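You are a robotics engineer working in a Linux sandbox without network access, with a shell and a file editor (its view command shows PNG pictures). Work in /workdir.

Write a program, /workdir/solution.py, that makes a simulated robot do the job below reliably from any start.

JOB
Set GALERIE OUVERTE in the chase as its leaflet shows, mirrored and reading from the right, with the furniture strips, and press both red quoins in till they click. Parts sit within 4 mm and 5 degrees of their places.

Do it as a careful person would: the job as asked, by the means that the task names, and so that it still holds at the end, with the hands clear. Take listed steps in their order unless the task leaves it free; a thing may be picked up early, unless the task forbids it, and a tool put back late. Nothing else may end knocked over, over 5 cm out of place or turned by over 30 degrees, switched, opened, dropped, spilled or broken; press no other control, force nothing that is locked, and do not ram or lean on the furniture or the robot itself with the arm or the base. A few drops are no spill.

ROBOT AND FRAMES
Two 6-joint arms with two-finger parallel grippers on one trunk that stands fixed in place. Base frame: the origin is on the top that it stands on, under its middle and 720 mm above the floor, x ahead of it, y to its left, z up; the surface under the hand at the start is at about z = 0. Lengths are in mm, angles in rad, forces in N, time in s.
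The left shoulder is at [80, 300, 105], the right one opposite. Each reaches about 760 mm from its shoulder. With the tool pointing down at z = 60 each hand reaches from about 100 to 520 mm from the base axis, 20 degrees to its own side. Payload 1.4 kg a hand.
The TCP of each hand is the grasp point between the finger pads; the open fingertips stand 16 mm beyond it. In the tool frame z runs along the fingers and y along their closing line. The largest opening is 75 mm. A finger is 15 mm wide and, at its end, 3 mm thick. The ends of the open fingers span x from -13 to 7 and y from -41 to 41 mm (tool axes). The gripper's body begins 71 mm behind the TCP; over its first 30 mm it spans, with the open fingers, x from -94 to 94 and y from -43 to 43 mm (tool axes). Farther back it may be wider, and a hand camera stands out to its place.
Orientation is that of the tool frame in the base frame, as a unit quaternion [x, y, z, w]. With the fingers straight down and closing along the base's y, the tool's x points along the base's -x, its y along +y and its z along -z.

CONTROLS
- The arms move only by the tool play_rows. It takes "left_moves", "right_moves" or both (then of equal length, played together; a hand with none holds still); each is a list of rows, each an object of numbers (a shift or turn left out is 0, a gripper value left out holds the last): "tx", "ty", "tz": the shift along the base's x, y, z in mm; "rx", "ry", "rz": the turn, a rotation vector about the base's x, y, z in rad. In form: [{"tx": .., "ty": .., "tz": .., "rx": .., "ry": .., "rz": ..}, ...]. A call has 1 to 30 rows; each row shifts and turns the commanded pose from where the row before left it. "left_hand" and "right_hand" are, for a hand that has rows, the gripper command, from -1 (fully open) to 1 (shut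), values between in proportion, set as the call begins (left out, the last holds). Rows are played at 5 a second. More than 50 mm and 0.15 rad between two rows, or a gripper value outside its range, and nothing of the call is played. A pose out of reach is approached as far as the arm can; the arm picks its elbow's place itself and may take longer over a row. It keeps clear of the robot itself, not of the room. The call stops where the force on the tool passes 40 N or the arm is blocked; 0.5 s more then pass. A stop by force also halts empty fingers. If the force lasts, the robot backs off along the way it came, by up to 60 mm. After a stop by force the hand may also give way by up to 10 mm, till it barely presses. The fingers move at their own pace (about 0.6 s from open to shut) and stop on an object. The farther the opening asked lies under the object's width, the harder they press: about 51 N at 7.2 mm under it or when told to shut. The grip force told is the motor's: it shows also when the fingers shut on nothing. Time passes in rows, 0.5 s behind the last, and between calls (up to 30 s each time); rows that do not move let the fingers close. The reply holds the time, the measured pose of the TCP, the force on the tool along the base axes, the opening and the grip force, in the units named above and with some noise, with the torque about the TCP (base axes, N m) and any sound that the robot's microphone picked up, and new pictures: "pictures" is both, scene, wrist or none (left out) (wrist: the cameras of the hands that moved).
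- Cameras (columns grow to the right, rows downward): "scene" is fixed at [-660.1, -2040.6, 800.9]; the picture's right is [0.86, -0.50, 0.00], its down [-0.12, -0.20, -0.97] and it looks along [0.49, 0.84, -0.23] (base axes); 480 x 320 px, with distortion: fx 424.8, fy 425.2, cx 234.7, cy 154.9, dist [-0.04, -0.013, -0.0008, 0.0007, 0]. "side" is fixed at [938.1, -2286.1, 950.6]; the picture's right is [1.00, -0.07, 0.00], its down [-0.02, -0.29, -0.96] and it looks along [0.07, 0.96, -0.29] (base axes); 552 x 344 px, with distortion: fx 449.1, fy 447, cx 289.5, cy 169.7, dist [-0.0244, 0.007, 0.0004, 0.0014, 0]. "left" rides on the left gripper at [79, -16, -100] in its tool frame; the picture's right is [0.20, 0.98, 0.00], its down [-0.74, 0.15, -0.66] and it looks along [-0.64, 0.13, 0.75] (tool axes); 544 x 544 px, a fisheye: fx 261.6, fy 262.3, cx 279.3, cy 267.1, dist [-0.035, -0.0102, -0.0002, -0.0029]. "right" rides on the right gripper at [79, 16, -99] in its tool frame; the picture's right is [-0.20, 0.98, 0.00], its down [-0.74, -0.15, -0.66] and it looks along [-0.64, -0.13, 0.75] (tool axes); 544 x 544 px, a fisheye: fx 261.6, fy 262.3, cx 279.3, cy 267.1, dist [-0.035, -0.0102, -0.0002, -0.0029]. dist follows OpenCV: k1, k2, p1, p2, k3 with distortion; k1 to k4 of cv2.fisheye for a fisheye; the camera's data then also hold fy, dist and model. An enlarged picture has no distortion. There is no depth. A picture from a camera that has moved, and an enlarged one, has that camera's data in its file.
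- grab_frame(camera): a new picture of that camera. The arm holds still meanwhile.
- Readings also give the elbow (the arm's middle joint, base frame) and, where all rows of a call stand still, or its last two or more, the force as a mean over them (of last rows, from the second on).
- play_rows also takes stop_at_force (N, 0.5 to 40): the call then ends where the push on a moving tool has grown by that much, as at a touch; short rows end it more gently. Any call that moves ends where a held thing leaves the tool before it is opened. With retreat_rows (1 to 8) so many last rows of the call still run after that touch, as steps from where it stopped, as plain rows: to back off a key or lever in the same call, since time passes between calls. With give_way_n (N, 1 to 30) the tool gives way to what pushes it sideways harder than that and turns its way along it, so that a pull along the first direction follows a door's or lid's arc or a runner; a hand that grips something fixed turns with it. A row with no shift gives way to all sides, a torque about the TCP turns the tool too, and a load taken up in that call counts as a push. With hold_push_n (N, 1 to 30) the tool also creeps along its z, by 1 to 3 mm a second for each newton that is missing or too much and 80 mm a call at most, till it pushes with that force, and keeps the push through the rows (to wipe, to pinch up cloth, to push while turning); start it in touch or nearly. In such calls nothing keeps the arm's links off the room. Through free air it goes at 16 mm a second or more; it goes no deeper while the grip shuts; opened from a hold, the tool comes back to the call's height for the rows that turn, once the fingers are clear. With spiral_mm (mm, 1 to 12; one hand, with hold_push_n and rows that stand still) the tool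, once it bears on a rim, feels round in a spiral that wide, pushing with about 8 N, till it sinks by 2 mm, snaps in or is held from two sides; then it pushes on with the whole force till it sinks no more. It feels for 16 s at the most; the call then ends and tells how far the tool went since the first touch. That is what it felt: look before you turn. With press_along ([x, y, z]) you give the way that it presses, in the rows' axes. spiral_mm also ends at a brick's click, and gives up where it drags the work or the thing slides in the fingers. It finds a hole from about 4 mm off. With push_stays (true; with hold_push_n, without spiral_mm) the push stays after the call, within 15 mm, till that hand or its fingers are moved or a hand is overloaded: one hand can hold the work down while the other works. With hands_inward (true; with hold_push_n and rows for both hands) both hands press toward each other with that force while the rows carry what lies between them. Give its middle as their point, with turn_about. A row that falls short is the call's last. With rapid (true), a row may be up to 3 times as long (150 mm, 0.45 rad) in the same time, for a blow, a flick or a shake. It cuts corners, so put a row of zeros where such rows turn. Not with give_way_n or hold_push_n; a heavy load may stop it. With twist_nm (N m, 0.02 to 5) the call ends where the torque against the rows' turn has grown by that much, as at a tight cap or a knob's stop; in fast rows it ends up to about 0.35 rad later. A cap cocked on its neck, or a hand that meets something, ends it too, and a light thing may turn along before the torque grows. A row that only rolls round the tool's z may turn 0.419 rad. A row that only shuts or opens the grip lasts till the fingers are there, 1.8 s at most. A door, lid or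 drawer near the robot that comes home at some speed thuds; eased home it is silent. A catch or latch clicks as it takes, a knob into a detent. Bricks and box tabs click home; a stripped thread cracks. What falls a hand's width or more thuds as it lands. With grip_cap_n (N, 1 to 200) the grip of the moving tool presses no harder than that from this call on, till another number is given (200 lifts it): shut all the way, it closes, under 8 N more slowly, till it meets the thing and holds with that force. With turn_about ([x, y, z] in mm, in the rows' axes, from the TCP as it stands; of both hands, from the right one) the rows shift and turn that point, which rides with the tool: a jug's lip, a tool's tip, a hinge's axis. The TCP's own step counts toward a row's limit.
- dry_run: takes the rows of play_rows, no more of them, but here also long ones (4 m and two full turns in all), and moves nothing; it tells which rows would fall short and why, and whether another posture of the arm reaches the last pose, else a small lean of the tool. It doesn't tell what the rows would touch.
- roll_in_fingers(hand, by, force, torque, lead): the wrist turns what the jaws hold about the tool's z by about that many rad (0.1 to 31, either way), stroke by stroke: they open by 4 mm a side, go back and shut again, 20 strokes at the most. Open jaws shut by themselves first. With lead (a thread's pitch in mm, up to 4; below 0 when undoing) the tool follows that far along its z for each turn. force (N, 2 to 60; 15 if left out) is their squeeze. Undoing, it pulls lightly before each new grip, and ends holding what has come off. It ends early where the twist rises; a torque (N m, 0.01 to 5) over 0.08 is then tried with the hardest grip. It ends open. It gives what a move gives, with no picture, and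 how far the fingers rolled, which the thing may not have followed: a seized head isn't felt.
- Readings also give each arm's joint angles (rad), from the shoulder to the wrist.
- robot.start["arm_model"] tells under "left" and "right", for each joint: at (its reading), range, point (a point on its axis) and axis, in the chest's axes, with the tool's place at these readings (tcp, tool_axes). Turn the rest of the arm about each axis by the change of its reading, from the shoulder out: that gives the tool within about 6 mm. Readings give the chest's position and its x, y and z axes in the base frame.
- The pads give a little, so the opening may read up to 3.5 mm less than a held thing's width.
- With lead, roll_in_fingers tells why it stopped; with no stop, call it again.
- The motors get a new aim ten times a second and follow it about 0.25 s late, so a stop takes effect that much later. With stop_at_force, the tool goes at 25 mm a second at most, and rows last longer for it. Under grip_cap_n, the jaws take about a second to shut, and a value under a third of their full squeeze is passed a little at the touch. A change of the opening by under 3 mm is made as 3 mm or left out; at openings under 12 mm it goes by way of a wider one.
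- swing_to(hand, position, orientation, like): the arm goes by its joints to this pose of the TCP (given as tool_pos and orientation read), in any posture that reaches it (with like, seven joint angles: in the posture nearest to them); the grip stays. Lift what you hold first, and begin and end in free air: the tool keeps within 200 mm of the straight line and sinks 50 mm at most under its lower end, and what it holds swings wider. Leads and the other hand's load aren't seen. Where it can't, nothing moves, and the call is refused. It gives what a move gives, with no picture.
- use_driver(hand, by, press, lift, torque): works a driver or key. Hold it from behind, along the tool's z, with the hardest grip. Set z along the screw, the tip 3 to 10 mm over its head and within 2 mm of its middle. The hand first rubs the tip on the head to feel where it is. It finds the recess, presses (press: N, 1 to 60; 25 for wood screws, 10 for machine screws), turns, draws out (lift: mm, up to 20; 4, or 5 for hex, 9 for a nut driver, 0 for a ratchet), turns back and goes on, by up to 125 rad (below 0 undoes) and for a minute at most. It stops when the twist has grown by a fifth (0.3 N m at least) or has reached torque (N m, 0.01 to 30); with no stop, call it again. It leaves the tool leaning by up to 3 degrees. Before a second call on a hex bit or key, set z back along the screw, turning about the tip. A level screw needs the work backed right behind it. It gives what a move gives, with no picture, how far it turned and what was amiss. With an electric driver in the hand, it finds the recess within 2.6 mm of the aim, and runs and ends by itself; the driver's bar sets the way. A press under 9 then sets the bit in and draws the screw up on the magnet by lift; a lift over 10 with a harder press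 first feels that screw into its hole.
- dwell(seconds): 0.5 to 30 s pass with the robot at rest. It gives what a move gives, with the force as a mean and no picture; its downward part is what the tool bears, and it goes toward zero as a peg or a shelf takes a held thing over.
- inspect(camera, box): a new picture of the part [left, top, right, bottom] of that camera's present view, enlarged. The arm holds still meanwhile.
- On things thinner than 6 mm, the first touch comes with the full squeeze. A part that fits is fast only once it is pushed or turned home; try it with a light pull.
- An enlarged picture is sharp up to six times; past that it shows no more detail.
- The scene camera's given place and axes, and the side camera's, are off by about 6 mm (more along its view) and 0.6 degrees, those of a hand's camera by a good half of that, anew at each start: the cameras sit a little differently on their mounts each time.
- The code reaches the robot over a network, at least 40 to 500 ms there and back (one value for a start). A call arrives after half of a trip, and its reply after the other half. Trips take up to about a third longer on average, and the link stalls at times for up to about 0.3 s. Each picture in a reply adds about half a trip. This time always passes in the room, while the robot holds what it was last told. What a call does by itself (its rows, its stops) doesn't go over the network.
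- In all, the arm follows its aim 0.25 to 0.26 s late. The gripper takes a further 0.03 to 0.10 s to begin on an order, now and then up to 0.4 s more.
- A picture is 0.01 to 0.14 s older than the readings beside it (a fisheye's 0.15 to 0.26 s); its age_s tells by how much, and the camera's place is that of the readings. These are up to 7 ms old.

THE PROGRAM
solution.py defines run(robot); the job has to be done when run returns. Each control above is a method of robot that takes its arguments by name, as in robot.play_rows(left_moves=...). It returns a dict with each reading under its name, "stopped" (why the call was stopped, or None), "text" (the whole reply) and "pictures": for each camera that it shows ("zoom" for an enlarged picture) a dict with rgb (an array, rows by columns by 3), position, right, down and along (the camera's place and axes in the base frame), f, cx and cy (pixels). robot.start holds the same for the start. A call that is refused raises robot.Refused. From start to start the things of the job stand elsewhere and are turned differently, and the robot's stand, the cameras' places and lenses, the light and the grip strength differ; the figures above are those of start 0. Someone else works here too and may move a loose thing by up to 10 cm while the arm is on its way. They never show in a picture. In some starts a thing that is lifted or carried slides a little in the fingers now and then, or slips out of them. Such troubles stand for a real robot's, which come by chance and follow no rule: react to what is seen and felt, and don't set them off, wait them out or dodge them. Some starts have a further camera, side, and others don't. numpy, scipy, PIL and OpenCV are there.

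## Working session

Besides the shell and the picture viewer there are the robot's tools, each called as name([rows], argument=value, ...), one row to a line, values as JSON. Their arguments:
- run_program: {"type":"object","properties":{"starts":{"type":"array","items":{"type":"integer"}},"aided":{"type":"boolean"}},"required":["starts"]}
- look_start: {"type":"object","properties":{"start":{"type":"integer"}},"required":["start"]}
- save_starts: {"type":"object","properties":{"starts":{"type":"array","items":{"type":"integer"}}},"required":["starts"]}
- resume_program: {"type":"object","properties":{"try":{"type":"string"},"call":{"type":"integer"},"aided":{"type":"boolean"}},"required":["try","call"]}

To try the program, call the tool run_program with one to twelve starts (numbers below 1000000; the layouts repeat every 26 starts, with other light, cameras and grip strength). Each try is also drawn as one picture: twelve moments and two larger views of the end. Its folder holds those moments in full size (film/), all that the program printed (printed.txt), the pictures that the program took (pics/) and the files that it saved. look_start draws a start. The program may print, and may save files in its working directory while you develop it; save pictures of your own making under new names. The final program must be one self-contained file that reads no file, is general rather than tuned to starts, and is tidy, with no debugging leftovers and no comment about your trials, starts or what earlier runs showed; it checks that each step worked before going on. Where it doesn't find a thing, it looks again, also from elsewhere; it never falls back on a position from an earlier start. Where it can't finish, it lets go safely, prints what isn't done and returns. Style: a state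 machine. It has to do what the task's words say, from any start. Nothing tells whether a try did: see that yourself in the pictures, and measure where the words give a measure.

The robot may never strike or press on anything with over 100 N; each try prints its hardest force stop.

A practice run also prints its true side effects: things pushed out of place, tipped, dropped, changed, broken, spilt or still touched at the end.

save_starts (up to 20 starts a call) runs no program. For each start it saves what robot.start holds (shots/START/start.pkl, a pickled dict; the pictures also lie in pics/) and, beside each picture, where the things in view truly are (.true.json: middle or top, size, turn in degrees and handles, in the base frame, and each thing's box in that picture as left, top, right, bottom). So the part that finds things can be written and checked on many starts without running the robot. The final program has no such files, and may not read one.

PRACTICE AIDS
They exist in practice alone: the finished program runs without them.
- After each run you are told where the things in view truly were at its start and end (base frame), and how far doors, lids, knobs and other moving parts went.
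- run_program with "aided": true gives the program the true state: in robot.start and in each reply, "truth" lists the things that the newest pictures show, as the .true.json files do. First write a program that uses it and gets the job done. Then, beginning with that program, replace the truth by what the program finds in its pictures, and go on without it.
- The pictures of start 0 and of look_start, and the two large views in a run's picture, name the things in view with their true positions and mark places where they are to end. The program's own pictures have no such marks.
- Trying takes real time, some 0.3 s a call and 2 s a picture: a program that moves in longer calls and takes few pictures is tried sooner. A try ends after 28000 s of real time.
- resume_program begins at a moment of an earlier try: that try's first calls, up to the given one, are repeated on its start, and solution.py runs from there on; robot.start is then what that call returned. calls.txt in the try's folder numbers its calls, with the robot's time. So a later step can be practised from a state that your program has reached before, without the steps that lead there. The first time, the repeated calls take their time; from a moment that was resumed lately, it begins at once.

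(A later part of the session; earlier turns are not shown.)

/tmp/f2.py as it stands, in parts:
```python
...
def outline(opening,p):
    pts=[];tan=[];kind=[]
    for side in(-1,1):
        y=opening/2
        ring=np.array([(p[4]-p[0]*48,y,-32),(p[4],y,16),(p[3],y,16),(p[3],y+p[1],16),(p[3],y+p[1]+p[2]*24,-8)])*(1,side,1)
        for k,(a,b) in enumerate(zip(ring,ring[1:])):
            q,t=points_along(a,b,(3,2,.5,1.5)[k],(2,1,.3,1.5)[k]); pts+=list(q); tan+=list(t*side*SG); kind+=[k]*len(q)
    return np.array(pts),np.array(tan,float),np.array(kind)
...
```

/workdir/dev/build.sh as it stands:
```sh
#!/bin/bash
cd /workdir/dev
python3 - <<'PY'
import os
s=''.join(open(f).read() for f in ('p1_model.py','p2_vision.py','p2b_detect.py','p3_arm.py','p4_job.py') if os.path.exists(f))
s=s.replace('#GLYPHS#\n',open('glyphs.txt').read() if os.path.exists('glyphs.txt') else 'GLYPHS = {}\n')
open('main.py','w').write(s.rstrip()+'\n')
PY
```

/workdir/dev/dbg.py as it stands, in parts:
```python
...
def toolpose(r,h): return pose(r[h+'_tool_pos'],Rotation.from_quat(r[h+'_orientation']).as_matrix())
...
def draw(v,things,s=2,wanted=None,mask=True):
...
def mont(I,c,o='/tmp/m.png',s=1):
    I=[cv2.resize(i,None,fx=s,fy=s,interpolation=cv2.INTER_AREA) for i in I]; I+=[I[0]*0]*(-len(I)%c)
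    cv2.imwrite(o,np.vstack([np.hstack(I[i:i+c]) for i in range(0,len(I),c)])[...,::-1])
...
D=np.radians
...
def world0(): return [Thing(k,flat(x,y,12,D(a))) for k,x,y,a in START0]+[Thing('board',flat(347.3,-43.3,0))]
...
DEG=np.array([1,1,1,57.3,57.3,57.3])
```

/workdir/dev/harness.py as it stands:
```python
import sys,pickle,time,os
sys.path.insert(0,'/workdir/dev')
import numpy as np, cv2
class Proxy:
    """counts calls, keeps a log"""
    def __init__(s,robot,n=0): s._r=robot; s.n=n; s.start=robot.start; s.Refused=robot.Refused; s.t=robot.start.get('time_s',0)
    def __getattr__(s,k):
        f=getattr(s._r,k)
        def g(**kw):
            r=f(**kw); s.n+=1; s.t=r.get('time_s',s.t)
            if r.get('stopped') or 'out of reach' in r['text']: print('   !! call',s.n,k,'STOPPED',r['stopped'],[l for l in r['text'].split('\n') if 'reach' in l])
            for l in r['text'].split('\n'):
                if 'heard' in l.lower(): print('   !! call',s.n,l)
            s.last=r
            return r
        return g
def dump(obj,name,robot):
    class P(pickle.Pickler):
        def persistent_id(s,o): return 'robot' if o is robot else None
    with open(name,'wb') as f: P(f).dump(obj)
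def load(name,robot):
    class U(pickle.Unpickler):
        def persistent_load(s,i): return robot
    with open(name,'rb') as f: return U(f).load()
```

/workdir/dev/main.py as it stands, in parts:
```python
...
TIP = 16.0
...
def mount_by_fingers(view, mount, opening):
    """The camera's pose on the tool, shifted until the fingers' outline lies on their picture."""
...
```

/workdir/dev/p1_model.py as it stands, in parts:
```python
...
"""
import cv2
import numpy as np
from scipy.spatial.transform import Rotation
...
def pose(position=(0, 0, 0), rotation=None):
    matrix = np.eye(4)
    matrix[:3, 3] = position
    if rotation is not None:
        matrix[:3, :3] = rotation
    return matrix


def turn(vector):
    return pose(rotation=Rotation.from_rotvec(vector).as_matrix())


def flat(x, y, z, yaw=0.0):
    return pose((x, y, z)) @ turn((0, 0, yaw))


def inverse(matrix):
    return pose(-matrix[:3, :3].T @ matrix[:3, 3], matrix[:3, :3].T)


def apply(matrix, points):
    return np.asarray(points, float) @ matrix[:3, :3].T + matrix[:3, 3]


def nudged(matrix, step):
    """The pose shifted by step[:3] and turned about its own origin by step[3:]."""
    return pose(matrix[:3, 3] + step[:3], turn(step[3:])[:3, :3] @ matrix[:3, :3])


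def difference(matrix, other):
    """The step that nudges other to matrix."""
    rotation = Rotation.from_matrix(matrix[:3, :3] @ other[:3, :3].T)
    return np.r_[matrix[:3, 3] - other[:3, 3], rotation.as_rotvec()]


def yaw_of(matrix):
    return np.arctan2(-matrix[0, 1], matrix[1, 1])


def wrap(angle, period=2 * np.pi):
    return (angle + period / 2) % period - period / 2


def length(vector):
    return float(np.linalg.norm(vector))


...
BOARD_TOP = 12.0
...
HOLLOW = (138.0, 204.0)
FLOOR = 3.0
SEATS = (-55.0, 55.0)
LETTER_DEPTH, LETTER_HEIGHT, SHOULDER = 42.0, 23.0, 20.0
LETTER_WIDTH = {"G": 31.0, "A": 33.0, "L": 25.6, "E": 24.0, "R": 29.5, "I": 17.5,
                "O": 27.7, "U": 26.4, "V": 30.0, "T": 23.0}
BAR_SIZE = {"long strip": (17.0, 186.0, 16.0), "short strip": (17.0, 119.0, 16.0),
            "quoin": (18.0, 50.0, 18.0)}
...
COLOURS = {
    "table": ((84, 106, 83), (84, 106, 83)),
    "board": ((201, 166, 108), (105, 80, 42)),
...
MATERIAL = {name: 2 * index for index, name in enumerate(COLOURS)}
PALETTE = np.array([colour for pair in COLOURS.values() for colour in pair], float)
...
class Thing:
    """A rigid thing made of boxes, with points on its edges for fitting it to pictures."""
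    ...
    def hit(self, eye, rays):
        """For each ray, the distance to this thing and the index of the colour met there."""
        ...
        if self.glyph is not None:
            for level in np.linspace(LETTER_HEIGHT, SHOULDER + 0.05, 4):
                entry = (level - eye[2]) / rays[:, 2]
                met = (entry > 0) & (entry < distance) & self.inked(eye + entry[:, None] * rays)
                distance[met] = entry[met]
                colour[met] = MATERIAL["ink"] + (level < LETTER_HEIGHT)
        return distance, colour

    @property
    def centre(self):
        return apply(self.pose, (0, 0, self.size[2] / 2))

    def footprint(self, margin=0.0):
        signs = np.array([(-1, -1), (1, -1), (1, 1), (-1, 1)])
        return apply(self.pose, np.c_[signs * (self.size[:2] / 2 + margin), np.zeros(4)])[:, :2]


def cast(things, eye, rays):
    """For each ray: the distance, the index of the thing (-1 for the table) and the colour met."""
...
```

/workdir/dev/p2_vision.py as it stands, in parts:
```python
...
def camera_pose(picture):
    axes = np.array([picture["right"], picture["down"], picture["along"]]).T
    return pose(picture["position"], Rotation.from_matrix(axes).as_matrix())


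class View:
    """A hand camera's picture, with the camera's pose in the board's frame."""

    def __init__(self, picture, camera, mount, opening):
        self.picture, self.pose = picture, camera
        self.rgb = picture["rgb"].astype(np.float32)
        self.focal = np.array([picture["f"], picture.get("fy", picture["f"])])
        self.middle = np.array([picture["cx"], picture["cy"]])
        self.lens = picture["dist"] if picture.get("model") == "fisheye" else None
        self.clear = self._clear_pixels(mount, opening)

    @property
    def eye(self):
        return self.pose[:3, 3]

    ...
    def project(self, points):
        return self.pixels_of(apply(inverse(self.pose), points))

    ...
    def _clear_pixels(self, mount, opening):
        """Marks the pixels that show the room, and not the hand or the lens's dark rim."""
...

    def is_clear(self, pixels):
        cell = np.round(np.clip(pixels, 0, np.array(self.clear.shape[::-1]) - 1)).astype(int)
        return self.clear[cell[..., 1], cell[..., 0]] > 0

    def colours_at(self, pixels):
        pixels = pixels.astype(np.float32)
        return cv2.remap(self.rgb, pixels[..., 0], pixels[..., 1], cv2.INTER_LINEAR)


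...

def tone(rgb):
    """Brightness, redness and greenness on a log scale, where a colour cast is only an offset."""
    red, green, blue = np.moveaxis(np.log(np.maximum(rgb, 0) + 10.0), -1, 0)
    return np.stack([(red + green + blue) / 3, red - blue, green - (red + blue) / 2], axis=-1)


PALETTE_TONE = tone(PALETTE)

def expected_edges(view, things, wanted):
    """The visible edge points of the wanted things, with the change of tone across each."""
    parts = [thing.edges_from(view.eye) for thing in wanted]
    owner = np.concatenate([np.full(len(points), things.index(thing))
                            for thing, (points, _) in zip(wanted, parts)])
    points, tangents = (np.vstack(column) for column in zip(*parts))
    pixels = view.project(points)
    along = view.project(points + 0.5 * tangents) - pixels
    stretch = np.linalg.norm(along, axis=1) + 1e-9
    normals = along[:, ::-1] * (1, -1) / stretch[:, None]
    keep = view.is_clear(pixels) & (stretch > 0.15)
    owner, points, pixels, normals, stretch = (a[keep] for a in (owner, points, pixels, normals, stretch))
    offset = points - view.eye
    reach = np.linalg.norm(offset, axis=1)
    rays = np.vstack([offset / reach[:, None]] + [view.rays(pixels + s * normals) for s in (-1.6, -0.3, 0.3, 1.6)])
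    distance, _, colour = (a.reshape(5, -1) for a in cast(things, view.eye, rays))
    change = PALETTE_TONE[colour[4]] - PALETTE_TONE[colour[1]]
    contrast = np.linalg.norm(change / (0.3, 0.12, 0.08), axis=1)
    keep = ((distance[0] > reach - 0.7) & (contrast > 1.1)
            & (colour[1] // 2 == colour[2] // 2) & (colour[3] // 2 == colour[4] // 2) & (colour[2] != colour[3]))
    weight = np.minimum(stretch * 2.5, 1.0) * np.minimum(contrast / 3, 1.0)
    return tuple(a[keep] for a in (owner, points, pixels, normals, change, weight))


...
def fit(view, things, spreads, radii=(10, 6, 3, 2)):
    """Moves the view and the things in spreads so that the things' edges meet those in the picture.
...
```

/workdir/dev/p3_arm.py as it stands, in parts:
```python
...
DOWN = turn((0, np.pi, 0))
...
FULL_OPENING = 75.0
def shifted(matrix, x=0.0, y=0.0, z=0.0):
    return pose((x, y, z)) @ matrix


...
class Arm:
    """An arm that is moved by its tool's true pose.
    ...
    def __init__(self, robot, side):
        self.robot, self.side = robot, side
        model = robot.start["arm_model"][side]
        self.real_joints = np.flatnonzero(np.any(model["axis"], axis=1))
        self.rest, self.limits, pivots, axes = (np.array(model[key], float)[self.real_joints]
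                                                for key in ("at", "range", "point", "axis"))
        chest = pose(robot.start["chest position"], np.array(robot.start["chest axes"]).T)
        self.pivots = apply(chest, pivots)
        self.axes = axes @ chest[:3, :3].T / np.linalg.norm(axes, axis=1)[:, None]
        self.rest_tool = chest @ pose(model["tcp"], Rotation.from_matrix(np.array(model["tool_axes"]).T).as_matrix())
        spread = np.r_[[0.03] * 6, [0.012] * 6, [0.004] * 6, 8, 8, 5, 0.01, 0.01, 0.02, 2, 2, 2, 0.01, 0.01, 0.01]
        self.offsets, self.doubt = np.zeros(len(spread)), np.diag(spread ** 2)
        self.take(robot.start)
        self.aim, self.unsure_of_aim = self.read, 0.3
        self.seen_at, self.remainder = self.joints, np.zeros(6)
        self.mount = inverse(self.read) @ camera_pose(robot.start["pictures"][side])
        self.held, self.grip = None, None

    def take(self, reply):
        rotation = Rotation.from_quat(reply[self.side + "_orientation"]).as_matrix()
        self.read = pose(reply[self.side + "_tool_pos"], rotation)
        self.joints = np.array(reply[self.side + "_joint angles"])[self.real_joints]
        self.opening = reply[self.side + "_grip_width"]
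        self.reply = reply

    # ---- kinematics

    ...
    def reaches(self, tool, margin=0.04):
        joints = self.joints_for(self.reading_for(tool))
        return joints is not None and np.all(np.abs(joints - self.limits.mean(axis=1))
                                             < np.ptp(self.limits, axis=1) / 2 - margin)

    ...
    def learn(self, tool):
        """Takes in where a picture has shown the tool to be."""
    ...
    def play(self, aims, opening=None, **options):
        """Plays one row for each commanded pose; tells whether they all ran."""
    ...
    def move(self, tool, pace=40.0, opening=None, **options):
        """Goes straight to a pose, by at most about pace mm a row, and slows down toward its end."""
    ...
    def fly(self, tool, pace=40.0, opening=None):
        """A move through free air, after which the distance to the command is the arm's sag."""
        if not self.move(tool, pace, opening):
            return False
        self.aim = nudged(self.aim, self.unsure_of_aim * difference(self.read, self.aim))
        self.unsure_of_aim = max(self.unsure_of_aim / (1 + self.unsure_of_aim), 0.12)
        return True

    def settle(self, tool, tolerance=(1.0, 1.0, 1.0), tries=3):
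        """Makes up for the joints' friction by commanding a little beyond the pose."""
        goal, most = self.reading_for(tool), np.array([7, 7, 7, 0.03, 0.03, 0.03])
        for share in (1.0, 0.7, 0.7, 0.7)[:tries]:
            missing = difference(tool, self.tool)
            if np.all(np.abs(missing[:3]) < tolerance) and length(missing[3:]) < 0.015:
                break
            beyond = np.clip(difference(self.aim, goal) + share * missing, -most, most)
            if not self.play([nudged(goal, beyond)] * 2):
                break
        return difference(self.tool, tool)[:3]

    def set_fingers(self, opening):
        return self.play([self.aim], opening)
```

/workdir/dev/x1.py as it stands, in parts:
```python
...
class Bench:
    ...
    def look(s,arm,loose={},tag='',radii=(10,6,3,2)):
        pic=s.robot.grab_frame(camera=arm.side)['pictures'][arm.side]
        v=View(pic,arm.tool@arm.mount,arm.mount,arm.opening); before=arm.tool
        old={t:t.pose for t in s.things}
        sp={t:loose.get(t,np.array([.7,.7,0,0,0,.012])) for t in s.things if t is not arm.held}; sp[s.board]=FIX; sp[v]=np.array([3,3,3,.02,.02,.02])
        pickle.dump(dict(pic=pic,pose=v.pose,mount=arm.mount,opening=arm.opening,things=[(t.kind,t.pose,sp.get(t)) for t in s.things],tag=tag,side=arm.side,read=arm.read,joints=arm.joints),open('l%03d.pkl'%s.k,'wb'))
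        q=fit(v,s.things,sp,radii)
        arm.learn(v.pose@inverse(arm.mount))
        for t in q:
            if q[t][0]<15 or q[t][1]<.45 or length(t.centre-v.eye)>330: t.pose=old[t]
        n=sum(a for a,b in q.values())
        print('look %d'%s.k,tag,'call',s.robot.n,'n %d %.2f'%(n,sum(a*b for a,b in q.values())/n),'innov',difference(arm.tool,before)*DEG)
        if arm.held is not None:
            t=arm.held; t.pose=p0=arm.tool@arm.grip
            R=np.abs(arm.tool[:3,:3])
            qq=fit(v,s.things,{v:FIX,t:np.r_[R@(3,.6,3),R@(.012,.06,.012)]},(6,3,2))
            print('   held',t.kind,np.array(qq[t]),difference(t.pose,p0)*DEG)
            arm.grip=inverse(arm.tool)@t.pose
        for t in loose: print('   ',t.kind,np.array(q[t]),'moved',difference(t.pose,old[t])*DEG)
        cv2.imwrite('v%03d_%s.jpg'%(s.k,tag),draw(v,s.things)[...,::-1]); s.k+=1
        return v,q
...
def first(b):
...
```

```bash
cd /workdir/dev; python3 - <<'PY'
s=open('p1_model.py').read()
s=s.replace('"table": ((84, 106, 83), (84, 106, 83)),','"table": ((98, 122, 97), (98, 122, 97)),')
s=s.replace("import cv2\n","import copy\n\nimport cv2\n",1)
s=s.replace('''    @property
    def centre(self):''','''    def at(self, place):
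        twin = copy.copy(self)
        twin.pose = place
        return twin

    @property
    def centre(self):''')
open('p1_model.py','w').write(s)
s=open('p2_vision.py').read()
# move tone() up, add the white balance
i=s.index('def tone(rgb):'); j=s.index('def expected_edges')
tone=s[i:j]; s=s[:i]+s[j:]
s=s.replace('class View:',tone+'''def square_grid(centre, count, cell):
    steps = np.arange(-count, count + 1) * cell
    return centre + np.stack(np.meshgrid(steps, steps, 0, indexing="ij"), axis=-1)[:, :, 0]


class View:''')
s=s.replace('''        self.clear = self._clear_pixels(mount, opening)

''','''        self.clear = self._clear_pixels(mount, opening)
        self.rgb *= self._white_balance()

''')
s=s.replace('''    def is_clear(self, pixels):''','''    def _white_balance(self):
        """Gains for the three channels that give the board its usual colour."""
        pixels = self.project(square_grid((*self.eye[:2], BOARD_TOP), 50, 5.0).reshape(-1, 3))
        colours = self.colours_at(pixels[None])[0, self.is_clear(pixels)]
        usual = seen = PALETTE[MATERIAL["board"]]
        for share in (1.0, 0.7, 0.5, 0.5):
            alike = np.all(np.abs(tone(colours) - tone(seen)) < share * np.array([0.9, 0.4, 0.2]), axis=1)
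            if alike.sum() > 100:
                seen = np.median(colours[alike], axis=0)
        return usual / seen

    def is_clear(self, pixels):''')
open('p2_vision.py','w').write(s)
PY
cat > p2b_detect.py <<'EOF'
# ---------------------------------------------------------------------------- finding things

MODELS = {kind: Thing(kind) for kind in ("board", "chase", *LETTER_WIDTH, *BAR_SIZE)}
KNOWN = np.zeros(6)
SLID = np.array([6.0, 6.0, 0.0, 0.0, 0.0, 0.15])


class Patch:
    """A square of a picture as seen from above, with how much better each colour of the palette
    explains each of its cells than the known things do."""

    def __init__(self, view, things, centre, radius, cell):
        self.eye, self.cell, self.count = view.eye, cell, int(radius / cell)
        self.points = square_grid(centre, self.count, cell)
        shape = self.points.shape[:2]
        self.rays = (self.points - self.eye) / np.linalg.norm(self.points - self.eye, axis=2, keepdims=True)
        pixels = view.project(self.points.reshape(-1, 3)).reshape(*shape, 2)
        self.clear = view.is_clear(pixels)
        errors = (tone(view.colours_at(pixels)) - PALETTE_TONE[:, None, None]) / (0.33, 0.11, 0.06)
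        misfit = np.minimum((errors ** 2).sum(axis=3), 12).astype(np.float32)
        _, owner, colour = cast(things, self.eye, self.rays.reshape(-1, 3))
        self.on_table = owner.reshape(shape) < 0
        self.gains = (np.take_along_axis(misfit, colour.reshape(1, *shape), axis=0) - misfit) * self.clear

    def match(self, thing, reach):
        """Shifts a thing from the patch's middle to where it gains most; gives the gain and the thing."""
        border = int(reach / self.cell)
        rays = self.rays[border:-border, border:-border]
        distance, colour = (a.reshape(rays.shape[:2]) for a in thing.hit(self.eye, rays.reshape(-1, 3)))
        scores = sum(cv2.matchTemplate(self.gains[index], np.float32((colour == index) & (distance < np.inf)),
                                       cv2.TM_CCORR) for index in np.unique(colour[distance < np.inf]))
        shift = (np.array(np.unravel_index(scores.argmax(), scores.shape)) - border) * self.cell
        return scores.max() * self.cell ** 2, thing.at(pose((*shift, 0)) @ thing.pose)


def best_matches(view, things, candidates, reach):
    """Tries candidates that stand around one spot; gives (gain, thing) pairs, the best first."""
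    size = max(length(thing.size) for thing in candidates)
    patch = Patch(view, things, candidates[0].centre, size / 2 + 15 + reach, max(1.5, size / 100))
    return sorted((patch.match(thing, reach) for thing in candidates), key=lambda pair: -pair[0])


def turned(thing, angle):
    return thing.at(nudged(thing.pose, np.r_[0, 0, 0, 0, 0, angle]))


def search(view, things, kinds, foot, reach):
    """The thing of one of these kinds, standing near foot, that best explains the picture."""
    step = np.pi / 12 if kinds[0] in LETTER_WIDTH else np.pi / 24
    candidates = [MODELS[kind].at(flat(*foot, yaw)) for kind in kinds
                  for yaw in np.arange(-np.pi, np.pi - 1e-6, step)
                  if kind in TWO_WAYS_ALIKE and abs(yaw + 1e-6) < np.pi / 2 or kind not in TWO_WAYS_ALIKE]
    results = []
    for gain, thing in best_matches(view, things, candidates, reach)[:4]:
        for angle, near in ((step / 2, reach / 2), (step / 5, reach / 4)):
            gain, thing = best_matches(view, things, [turned(thing, k * angle) for k in (0, -1, 1)], near)[0]
        results.append((gain, thing))
    return max(results, key=lambda pair: pair[0])


def share_in_sight(view, thing):
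    return view.is_clear(view.project(apply(thing.pose, thing.points))).mean()


def strange_spots(view, things):
    """The middles of the patches on the board that the known things don't explain, the largest first."""
    patch = Patch(view, things, (*view.eye[:2], BOARD_TOP + 10), 270, 3.0)
    near = np.linalg.norm(patch.points - view.eye, axis=2) < SHARP_RANGE
    odd = np.uint8((patch.gains[MATERIAL["wood"]:].max(axis=0) > 5) & near & ~patch.on_table)
    odd = cv2.morphologyEx(cv2.morphologyEx(odd, cv2.MORPH_OPEN, np.ones((2, 2))), cv2.MORPH_CLOSE, np.ones((3, 3)))
    count, labels = cv2.connectedComponents(odd)
    blobs = sorted((patch.points[labels == label] for label in range(1, count)), key=len, reverse=True)
    return [(blob.mean(axis=0), len(blob) * patch.cell ** 2) for blob in blobs if len(blob) > 25]


def identify(view, things, spot, area):
    """The thing that stands at a strange spot, or None if none shows clearly."""
    foot = (*spot[:2], BOARD_TOP)
    if area > 9000:
        families = [(["chase"], 120)]
    else:
        families = [(list(LETTER_WIDTH), 18), (["quoin"], 18), (["short strip"], 30), (["long strip"], 40)]
    gain, thing = max((search(view, things, kinds, foot, reach) for kinds, reach in families),
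                      key=lambda pair: pair[0])
    sight, share = fit(view, things + [thing], {view: KNOWN, thing: SLID}, (8, 5, 3, 2))[thing]
    return thing, gain, sight, share, share_in_sight(view, thing)


EOF
python3 - <<'PY'
s=open('/workdir/dev/p2b_detect.py').read()
s=s.replace("KNOWN = np","TWO_WAYS_ALIKE = (\"board\", \"O\", \"I\", *BAR_SIZE)\nSHARP_RANGE = 340.0\nKNOWN = np")
open('/workdir/dev/p2b_detect.py','w').write(s)
PY
./build.sh
cat > t_det.py <<'EOF'
from dbg import *
import time,json
def truth(s):
    j=json.load(open('/workdir/shots/%d/pics/000_scene.true.json'%s)); return j
I=[]
for s in map(int,sys.argv[1:]):
    st=pickle.load(open('/workdir/shots/%d/start.pkl'%s,'rb'))
    for h in('right','left'):
        t0=time.time()
        p=st['pictures'][h]; C=camera_pose(p); m=inverse(toolpose(st,h))@C; v=View(p,C,m,75)
        g,b=search(v,[],['board'],(*v.eye[:2],0),450)
        q=fit(v,[b],{v:np.array([.1,.1,8,.07,.07,.001]),b:np.array([30,30,0,0,0,.1])},(30,20,12,8,5,3))
        print(s,h,'board',b.pose[:2,3],np.degrees(yaw_of(b.pose)).round(1),q[b],difference(v.pose,C)*DEG,'t %.1f'%(time.time()-t0))
        W=[b]
        for spot,area in strange_spots(v,W):
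            t0=time.time()
            t,g,si,sh,vis=identify(v,W,spot,area)
            print('    ',spot[:2],area,t.kind,t.pose[:2,3],np.degrees(yaw_of(t.pose)).round(1),'gain %.0f (%.1f) sight %.0f share %.2f vis %.2f t %.1f'%(g,g/t.size[0]/t.size[1],si,sh,vis,time.time()-t0))
            if sh>.5 and vis>.8: W.append(t)
        I.append(draw(v,W,1))
mont(I,2)
EOF
python3 t_det.py 0 21
```

```text
0 right board [346.76 -51.46] 1.1 (np.float64(112.89266480414351), np.float64(1.0)) [-0.    0.   -1.11 -1.57 -2.34 -0.  ] t 0.3
     [ 337.8  -169.91] 12726.0 chase [ 291.62 -121.19] 0.5 gain 151009 (3.8) sight 214 share 0.94 vis 0.34 t 1.7
     [ 427.48 -138.9 ] 4446.0 long strip [ 425.76 -140.17] 0.9 gain 41608 (13.2) sight 272 share 0.95 vis 1.00 t 1.2
     [ 465.29 -286.03] 1503.0 quoin [ 463.18 -289.35] 1.1 gain 7940 (8.8) sight 119 share 1.00 vis 1.00 t 1.2
     [ 317.95 -409.06] 1341.0 E [ 315.15 -411.88] 3.3 gain 11987 (11.9) sight 69 share 1.00 vis 1.00 t 1.2
     [ 398.27 -287.68] 1143.0 R [ 393.29 -290.21] 3.5 gain 10796 (8.7) sight 79 share 1.00 vis 1.00 t 1.2
     [ 400.47 -347.37] 1116.0 E [ 394.08 -350.13] 0.2 gain 10073 (10.0) sight 123 share 0.92 vis 1.00 t 1.2
     [ 314.44 -350.77] 873.0 L [ 314.42 -351.26] 3.5 gain 8560 (8.0) sight 79 share 0.94 vis 1.00 t 1.2
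     [ 316.36 -288.66] 864.0 O [ 313.83 -290.98] -1.6 gain 7744 (6.7) sight 57 share 1.00 vis 1.00 t 1.1
     [ 470.04 -362.58] 477.0 quoin [ 464.74 -379.51] 1.0 gain 2841 (3.2) sight 67 share 1.00 vis 0.53 t 1.2
     [ 253.94 -346.29] 252.0 O [ 234.4  -350.86] -1.8 gain 2342 (2.0) sight 33 share 0.82 vis 0.28 t 1.2
0 left board [357.25 -51.31] 1.5 (np.float64(106.65164544725855), np.float64(1.0)) [-0.    0.    0.05 -1.14  0.96 -0.  ] t 0.3
     [423.09  99.7 ] 1890.0 long strip [425.71  90.88] 1.3 gain 24100 (7.6) sight 238 share 0.99 vis 1.00 t 1.2
     [477.05 179.03] 1287.0 short strip [473.54 211.7 ] 1.5 gain 14578 (7.2) sight 139 share 0.69 vis 0.73 t 1.2
     [306.45 248.35] 1089.0 A [307.28 244.78] 0.8 gain 9265 (6.7) sight 92 share 0.68 vis 1.00 t 1.2
     [389.88 314.78] 900.0 E [385.12 310.22] 2.6 gain 7877 (7.8) sight 106 share 0.81 vis 1.00 t 1.2
     [396.42 246.27] 891.0 U [386.67 245.85] 2.2 gain 8086 (7.3) sight 120 share 0.88 vis 1.00 t 1.2
     [308.09 313.85] 783.0 E [306.28 308.53] 2.1 gain 6334 (6.3) sight 80 share 0.68 vis 1.00 t 1.2
     [478.32 259.82] 558.0 short strip [473.54 211.7 ] 1.5 gain 14641 (7.2) sight 139 share 0.69 vis 0.73 t 1.2
21 right board [335.8  -95.75] 1.0 (np.float64(112.09231632903334), np.float64(1.0)) [ 0.   -0.    0.55  0.22  0.24 -0.  ] t 0.3
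     [ 322.87 -190.18] 17955.0 chase [ 282.79 -160.94] 0.2 gain 213593 (5.4) sight 204 share 0.97 vis 0.41 t 1.7
     [ 417.47 -184.42] 4041.0 long strip [ 415.99 -182.41] 0.5 gain 33836 (10.7) sight 297 share 0.88 vis 1.00 t 1.2
     [ 304.59 -452.25] 1584.0 E [ 302.57 -454.92] 2.9 gain 12265 (12.2) sight 97 share 0.98 vis 1.00 t 1.2
     [ 387.61 -389.94] 1098.0 E [ 382.85 -392.18] -0.6 gain 10065 (10.0) sight 103 share 0.85 vis 1.00 t 1.2
     [ 458.39 -329.35] 1062.0 short strip [ 454.16 -366.74] 0.9 gain 5599 (2.8) sight 149 share 0.33 vis 0.77 t 1.2
     [ 302.16 -390.99] 1044.0 L [ 302.61 -392.84] 3.2 gain 9278 (8.6) sight 84 share 0.98 vis 1.00 t 1.2
     [ 389.11 -332.58] 954.0 R [ 382.39 -331.49] 3.1 gain 9639 (7.8) sight 121 share 0.91 vis 1.00 t 1.2
     [416.09 -37.6 ] 891.0 long strip [414.39  38.93] -0.4 gain 7964 (2.5) sight 61 share 0.91 vis 0.34 t 1.2
     [ 305.51 -332.02] 837.0 O [ 303.02 -331.57] -1.9 gain 7338 (6.3) sight 81 share 0.85 vis 1.00 t 1.2
     [ 454.32 -423.32] 684.0 short strip [ 454.17 -366.76] 0.9 gain 5681 (2.8) sight 149 share 0.33 vis 0.77 t 1.2
21 left board [328.54 -87.28] -2.5 (np.float64(99.40957777664272), np.float64(1.0)) [ 0.   -0.    0.02  0.24 -0.14  0.  ] t 0.3
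     [466.26 165.31] 2745.0 short strip [464.4  168.84] -2.6 gain 18932 (9.4) sight 159 share 0.37 vis 0.83 t 1.2
     [410.05  75.18] 1944.0 long strip [410.27  49.35] -2.5 gain 16942 (5.4) sight 157 share 0.99 vis 0.70 t 1.2
     [302.26 213.18] 1323.0 A [302.73 208.91] -2.3 gain 10957 (7.9) sight 89 share 0.84 vis 1.00 t 1.2
     [388.14 209.14] 1233.0 U [382.11 205.51] -1.4 gain 9448 (8.5) sight 114 share 0.77 vis 1.00 t 1.2
     [388.99 272.41] 783.0 E [384.77 270.12] -1.8 gain 7065 (7.0) sight 72 share 0.96 vis 1.00 t 1.2
     [306.65 276.23] 738.0 E [305.32 273.51] -1.5 gain 6297 (6.2) sight 60 share 0.93 vis 1.00 t 1.1
```

View /tmp/m.png

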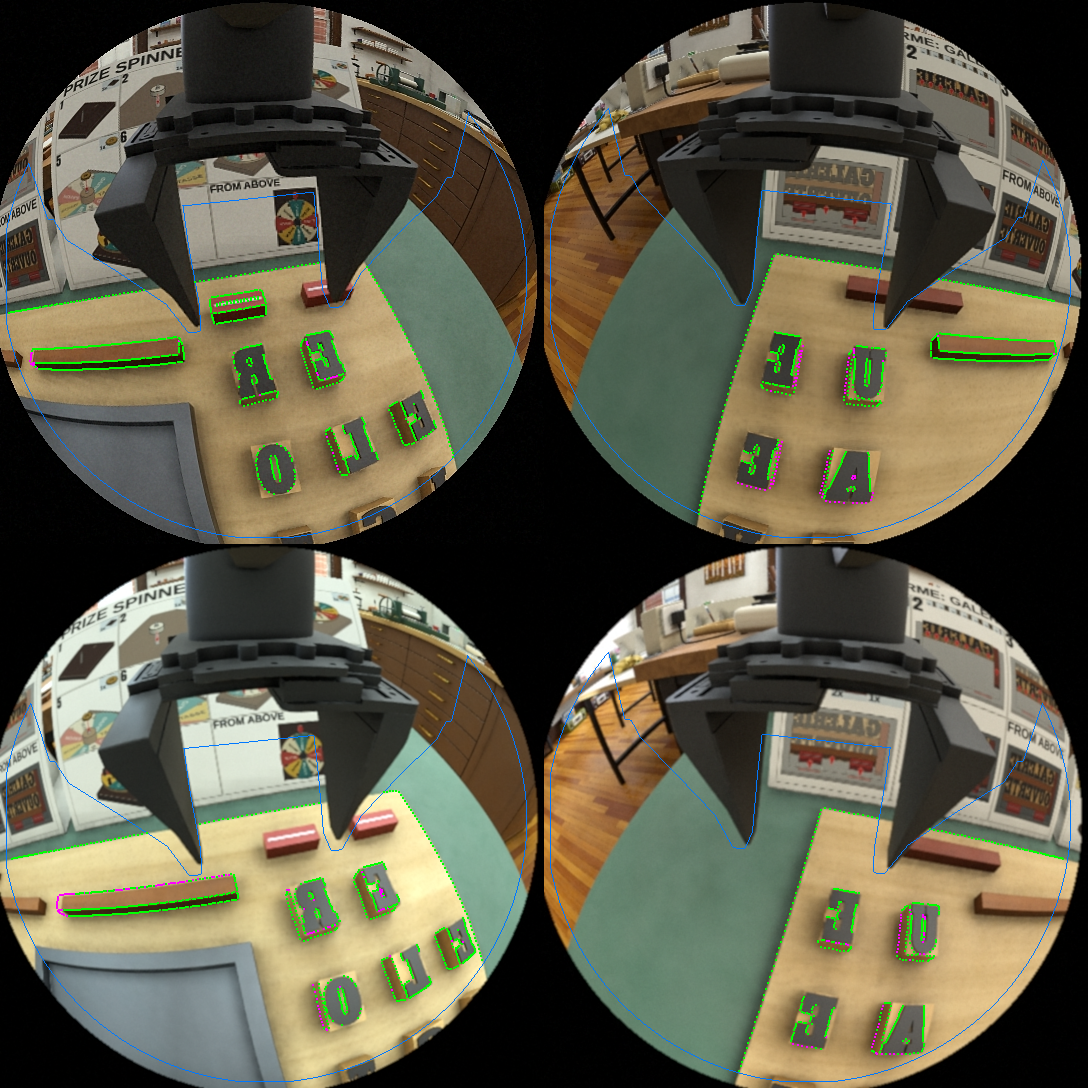

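```bash
cd /workdir/dev; cat > p2b_detect.py <<'EOF'
# ---------------------------------------------------------------------------- finding things

MODELS = {kind: Thing(kind) for kind in ("board", "chase", *LETTER_WIDTH, *BAR_SIZE)}
TWO_WAYS_ALIKE = ("board", "O", "I", *BAR_SIZE)
SHARP_RANGE = 340.0
# How far a pose may be off in x, y, z and about these axes.
KNOWN = np.zeros(6)
RESTING = np.array([0.7, 0.7, 0.0, 0.0, 0.0, 0.012])
SLID = np.array([4.0, 4.0, 0.0, 0.0, 0.0, 0.1])
ASKEW = np.array([4.0, 4.0, 4.0, 0.15, 0.15, 0.1])
CAMERA = np.array([3.0, 3.0, 3.0, 0.02, 0.02, 0.02])


class Patch:
    """A square of a picture as seen from above, with how much better each colour of the palette
    explains each of its cells than the known things do."""

    def __init__(self, view, things, centre, radius, cell):
        self.eye, self.cell = view.eye, cell
        self.points = square_grid(centre, int(radius / cell), cell)
        shape = self.points.shape[:2]
        self.rays = (self.points - self.eye) / np.linalg.norm(self.points - self.eye, axis=2, keepdims=True)
        pixels = view.project(self.points.reshape(-1, 3)).reshape(*shape, 2)
        errors = (tone(view.colours_at(pixels)) - PALETTE_TONE[:, None, None]) / (0.33, 0.11, 0.06)
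        misfit = np.minimum((errors ** 2).sum(axis=3), 12).astype(np.float32)
        self.known = cast(things, self.eye, self.rays.reshape(-1, 3))[2].reshape(shape)
        self.gains = (np.take_along_axis(misfit, self.known[None], axis=0) - misfit) * view.is_clear(pixels)

    def match(self, thing, reach):
        """Shifts a thing from the patch's middle to where it gains most; gives the gain and the thing."""
        border = int(reach / self.cell)
        rays = self.rays[border:-border, border:-border]
        distance, colour = (a.reshape(rays.shape[:2]) for a in thing.hit(self.eye, rays.reshape(-1, 3)))
        scores = sum(cv2.matchTemplate(self.gains[index], np.float32((colour == index) & (distance < np.inf)),
                                       cv2.TM_CCORR) for index in np.unique(colour[distance < np.inf]))
        shift = (np.array(np.unravel_index(scores.argmax(), scores.shape)) - border) * self.cell
        return scores.max() * self.cell ** 2, thing.at(pose((*shift, 0)) @ thing.pose)


def best_matches(view, things, candidates, reach):
    """Tries candidates that stand at one spot; gives (gain, thing) pairs, the best first."""
    size = max(length(thing.size) for thing in candidates)
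    patch = Patch(view, things, candidates[0].centre, size / 2 + 15 + reach, max(1.5, size / 100))
    return sorted((patch.match(thing, reach) for thing in candidates), key=lambda pair: -pair[0])


def search(view, things, kinds, foot, reach):
    """The thing of one of these kinds, standing near foot, that best explains the picture."""
    step = np.pi / (12 if kinds[0] in LETTER_WIDTH else 24)
    candidates = [MODELS[kind].at(flat(*foot, yaw)) for kind in kinds
                  for yaw in np.arange(-np.pi / 2, (0.5 if kind in TWO_WAYS_ALIKE else 1.5) * np.pi - 0.01, step)]
    results = []
    for gain, thing in best_matches(view, things, candidates, reach)[:4]:
        for angle, near in ((step / 2, reach / 2), (step / 5, reach / 4)):
            turned = [thing.at(nudged(thing.pose, np.r_[np.zeros(5), k * angle])) for k in (0, -1, 1)]
            gain, thing = best_matches(view, things, turned, near)[0]
        results.append((gain, thing))
    return max(results, key=lambda pair: pair[0])


def corners_in_sight(view, thing):
    corners = np.c_[thing.footprint(), np.full(4, thing.centre[2])]
    return view.is_clear(view.project(corners)) & (np.linalg.norm(corners - view.eye, axis=1) < 1.3 * SHARP_RANGE)


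def camera_over_board(view):
    """The camera's pose in the board's own frame, or None unless a corner of the board shows."""
    _, board = search(view, [], ["board"], (*view.eye[:2], 0), 450)
    spreads = {view: np.array([0, 0, 8, 0.07, 0.07, 0]), board: 5 * SLID}
    sight, share = fit(view, [board], spreads, (30, 20, 12, 8, 5, 3, 2))[board]
    if sight > 50 and share > 0.6 and corners_in_sight(view, board).any():
        return inverse(board.pose) @ view.pose
    return None


def strange_spots(view, things):
    """Middle and area of each patch on the board that the known things don't explain."""
    patch = Patch(view, things, (*view.eye[:2], BOARD_TOP + 10), 270, 3.0)
    bare = np.isin(patch.known, (MATERIAL["board"], MATERIAL["iron"]))
    near = np.linalg.norm(patch.points - view.eye, axis=2) < SHARP_RANGE
    odd = np.uint8((patch.gains[MATERIAL["wood"]:].max(axis=0) > 5) & bare & near)
    odd = cv2.morphologyEx(cv2.morphologyEx(odd, cv2.MORPH_OPEN, np.ones((2, 2))), cv2.MORPH_CLOSE, np.ones((3, 3)))
    count, labels = cv2.connectedComponents(odd)
    blobs = sorted((patch.points[labels == label] for label in range(1, count)), key=len, reverse=True)
    return [(blob.mean(axis=0), len(blob) * patch.cell ** 2) for blob in blobs if len(blob) > 30]


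def height_under(things, point):
    return 200.0 - cast(things, np.array([*point[:2], 200.0]), np.array([[0.0, 0.0, -1.0]]))[0][0]


def identify(view, things, spot, families):
    """The thing that stands at a spot, or None if none shows there whole and clearly.

    families gives lists of kinds of like size, each with how far its middle may lie from the spot.
    """
    foot = (*spot[:2], height_under(things, spot))
    results = [search(view, things, kinds, foot, reach) for kinds, reach in families]
    results.sort(key=lambda pair: -pair[0])
    for gain, thing in results:
        if gain < max(0.5 * results[0][0], 1.5 * thing.size[0] * thing.size[1]):
            continue
        spread = SLID if foot[2] < BOARD_TOP + FLOOR + 1 else ASKEW
        sight, share = fit(view, things + [thing], {view: KNOWN, thing: spread}, (8, 5, 3, 2))[thing]
        if sight > 25 and share > 0.55:
            return thing if corners_in_sight(view, thing).sum() >= (3 if thing.kind == "chase" else 4) else None
    return None


# ---------------------------------------------------------------------------- the scene

PART_FAMILIES = ((list(LETTER_WIDTH), 18), (["quoin"], 18), (["short strip"], 30), (["long strip"], 40))


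def overlap(outline, other):
    hulls = [cv2.convexHull(np.float32(points[:, :2])) for points in (outline, other)]
    return cv2.intersectConvexConvex(*hulls)[0]


class Scene:
    """What is known of the board, the chase, the loose parts and the parts that are set."""

    def __init__(self, board):
        self.board, self.chase, self.loose, self.set = board, None, [], []
        self.chase_was = None

    @property
    def things(self):
        return [self.board] + self.loose + ([self.chase] + self.set if self.chase else [])

    def locate(self, view, held, unsure):
        """Fits the view and the things in it; gives what fit gives, or None if they don't agree."""
        starts = {mover: mover.pose for mover in self.things + [view]}
        outcomes = []
        for doubt, radii in ((1, (12, 7, 4, 2)), (3, (28, 18, 12, 7, 4, 2))):
            spreads = {thing: RESTING for thing in self.things}
            spreads.update({**unsure, self.board: KNOWN, view: doubt * CAMERA})
            found = fit(view, self.things + held, spreads, radii)
            agreed = sum(sight * share for sight, share in found.values() if share > 0.55)
            outcomes.append((agreed, found, {mover: mover.pose for mover in starts}))
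            for mover, start in starts.items():
                mover.pose = start
            if agreed > 0.6 * sum(sight for sight, _ in found.values()):
                break
        agreed, found, poses = max(outcomes, key=lambda outcome: outcome[0])
        if agreed < 50:
            return None
        view.pose = poses[view]
        for thing, (sight, share) in found.items():
            if sight > 15 and share > 0.5 and length(thing.centre - view.eye) < SHARP_RANGE:
                thing.pose = poses[thing]
        return found

    def forget_missing(self, view, found):
        """Drops the chase and the loose parts that are not where they were."""
        def is_gone(thing):
            sight, share = found[thing]
            return sight > 30 and share < 0.4 and length(thing.centre - view.eye) < SHARP_RANGE
        self.loose = [part for part in self.loose if not is_gone(part)]
        if self.chase and is_gone(self.chase):
            self.chase, self.chase_was = None, self.chase.pose

    def discover(self, view, held):
        """Adds the things that show in the view and are not yet known."""
        for spot, area in strange_spots(view, self.things + held):
            if any(length((spot - part.centre)[:2]) < 12 for part in self.things[1:]):
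                continue
            if area > 7000 and not self.chase:
                self.chase = identify(view, self.things + held, spot, [(["chase"], 120)])
                for part in self.set if self.chase else []:
                    part.pose = self.chase.pose @ inverse(self.chase_was) @ part.pose
            elif area < 7000:
                part = identify(view, self.things + held, spot, PART_FAMILIES)
                if part:
                    self.add(part)

    def add(self, part):
        """Takes in a part, in place of any that was thought to stand there."""
        self.loose = [other for other in self.loose if overlap(other.footprint(), part.footprint()) < 100]
        self.loose.append(part)

    def is_free(self, outline, height, but):
        """Tells whether nothing but one thing rises above a height within an outline."""
        for thing in self.things:
            if thing is not but and length(thing.centre[:2] - outline.mean(axis=0)[:2]) < 300:
                for low, high, _ in thing.boxes:
                    corners = apply(thing.pose, list(itertools.product(*zip(low, high))))
                    if corners[:, 2].max() > height and overlap(outline, corners) > 0:
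                        return False
        return True


EOF
cat > p4_job.py <<'EOF'
# ---------------------------------------------------------------------------- the forme

AHEAD, RIGHTWARD, UP = np.array([(1.0, 0, 0), (0, -1.0, 0), (0, 0, 1.0)])


@dataclass(eq=False)
class Slot:
    """A part's place in the chase's frame.

    The part is lowered a little off its place, shoved against its neighbour while it is held, and
    pushed home once the finger on its far side is out.  Where it only just fits, it is shoved at
    the entry height, over the rim and with its leading edge tilted down, and lowered afterwards.
    """
    kind: str
    place: np.ndarray
    shove: np.ndarray
    push: np.ndarray
    entry: float = 0.0
    tilt: float = 0.0
    part: Thing = None
    clicked: bool = False


def forme():
    """The slots in the leaflet's order, each line reading from the right."""
    thickness, short_length, _ = BAR_SIZE["short strip"]
    far, right = HOLLOW[0] / 2, thickness - HOLLOW[1] / 2
    slots = [Slot("short strip", flat(far - short_length / 2, right - thickness / 2, FLOOR, np.pi / 2),
                  AHEAD, RIGHTWARD)]
    for word in ("GALERIE", "OUVERTE"):
        edges = right + np.cumsum([0] + [LETTER_WIDTH[letter] for letter in word])
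        slots += [Slot(letter, flat(far - LETTER_DEPTH / 2, (start + end) / 2, FLOOR), RIGHTWARD, AHEAD)
                  for letter, start, end in zip(word, edges, edges[1:])]
        slots[-1].entry = 15.0
        far -= LETTER_DEPTH + thickness
        slots.append(Slot("long strip", flat(far + thickness / 2, right + BAR_SIZE["long strip"][1] / 2, FLOOR),
                          RIGHTWARD, AHEAD, entry=12.5, tilt=0.05))
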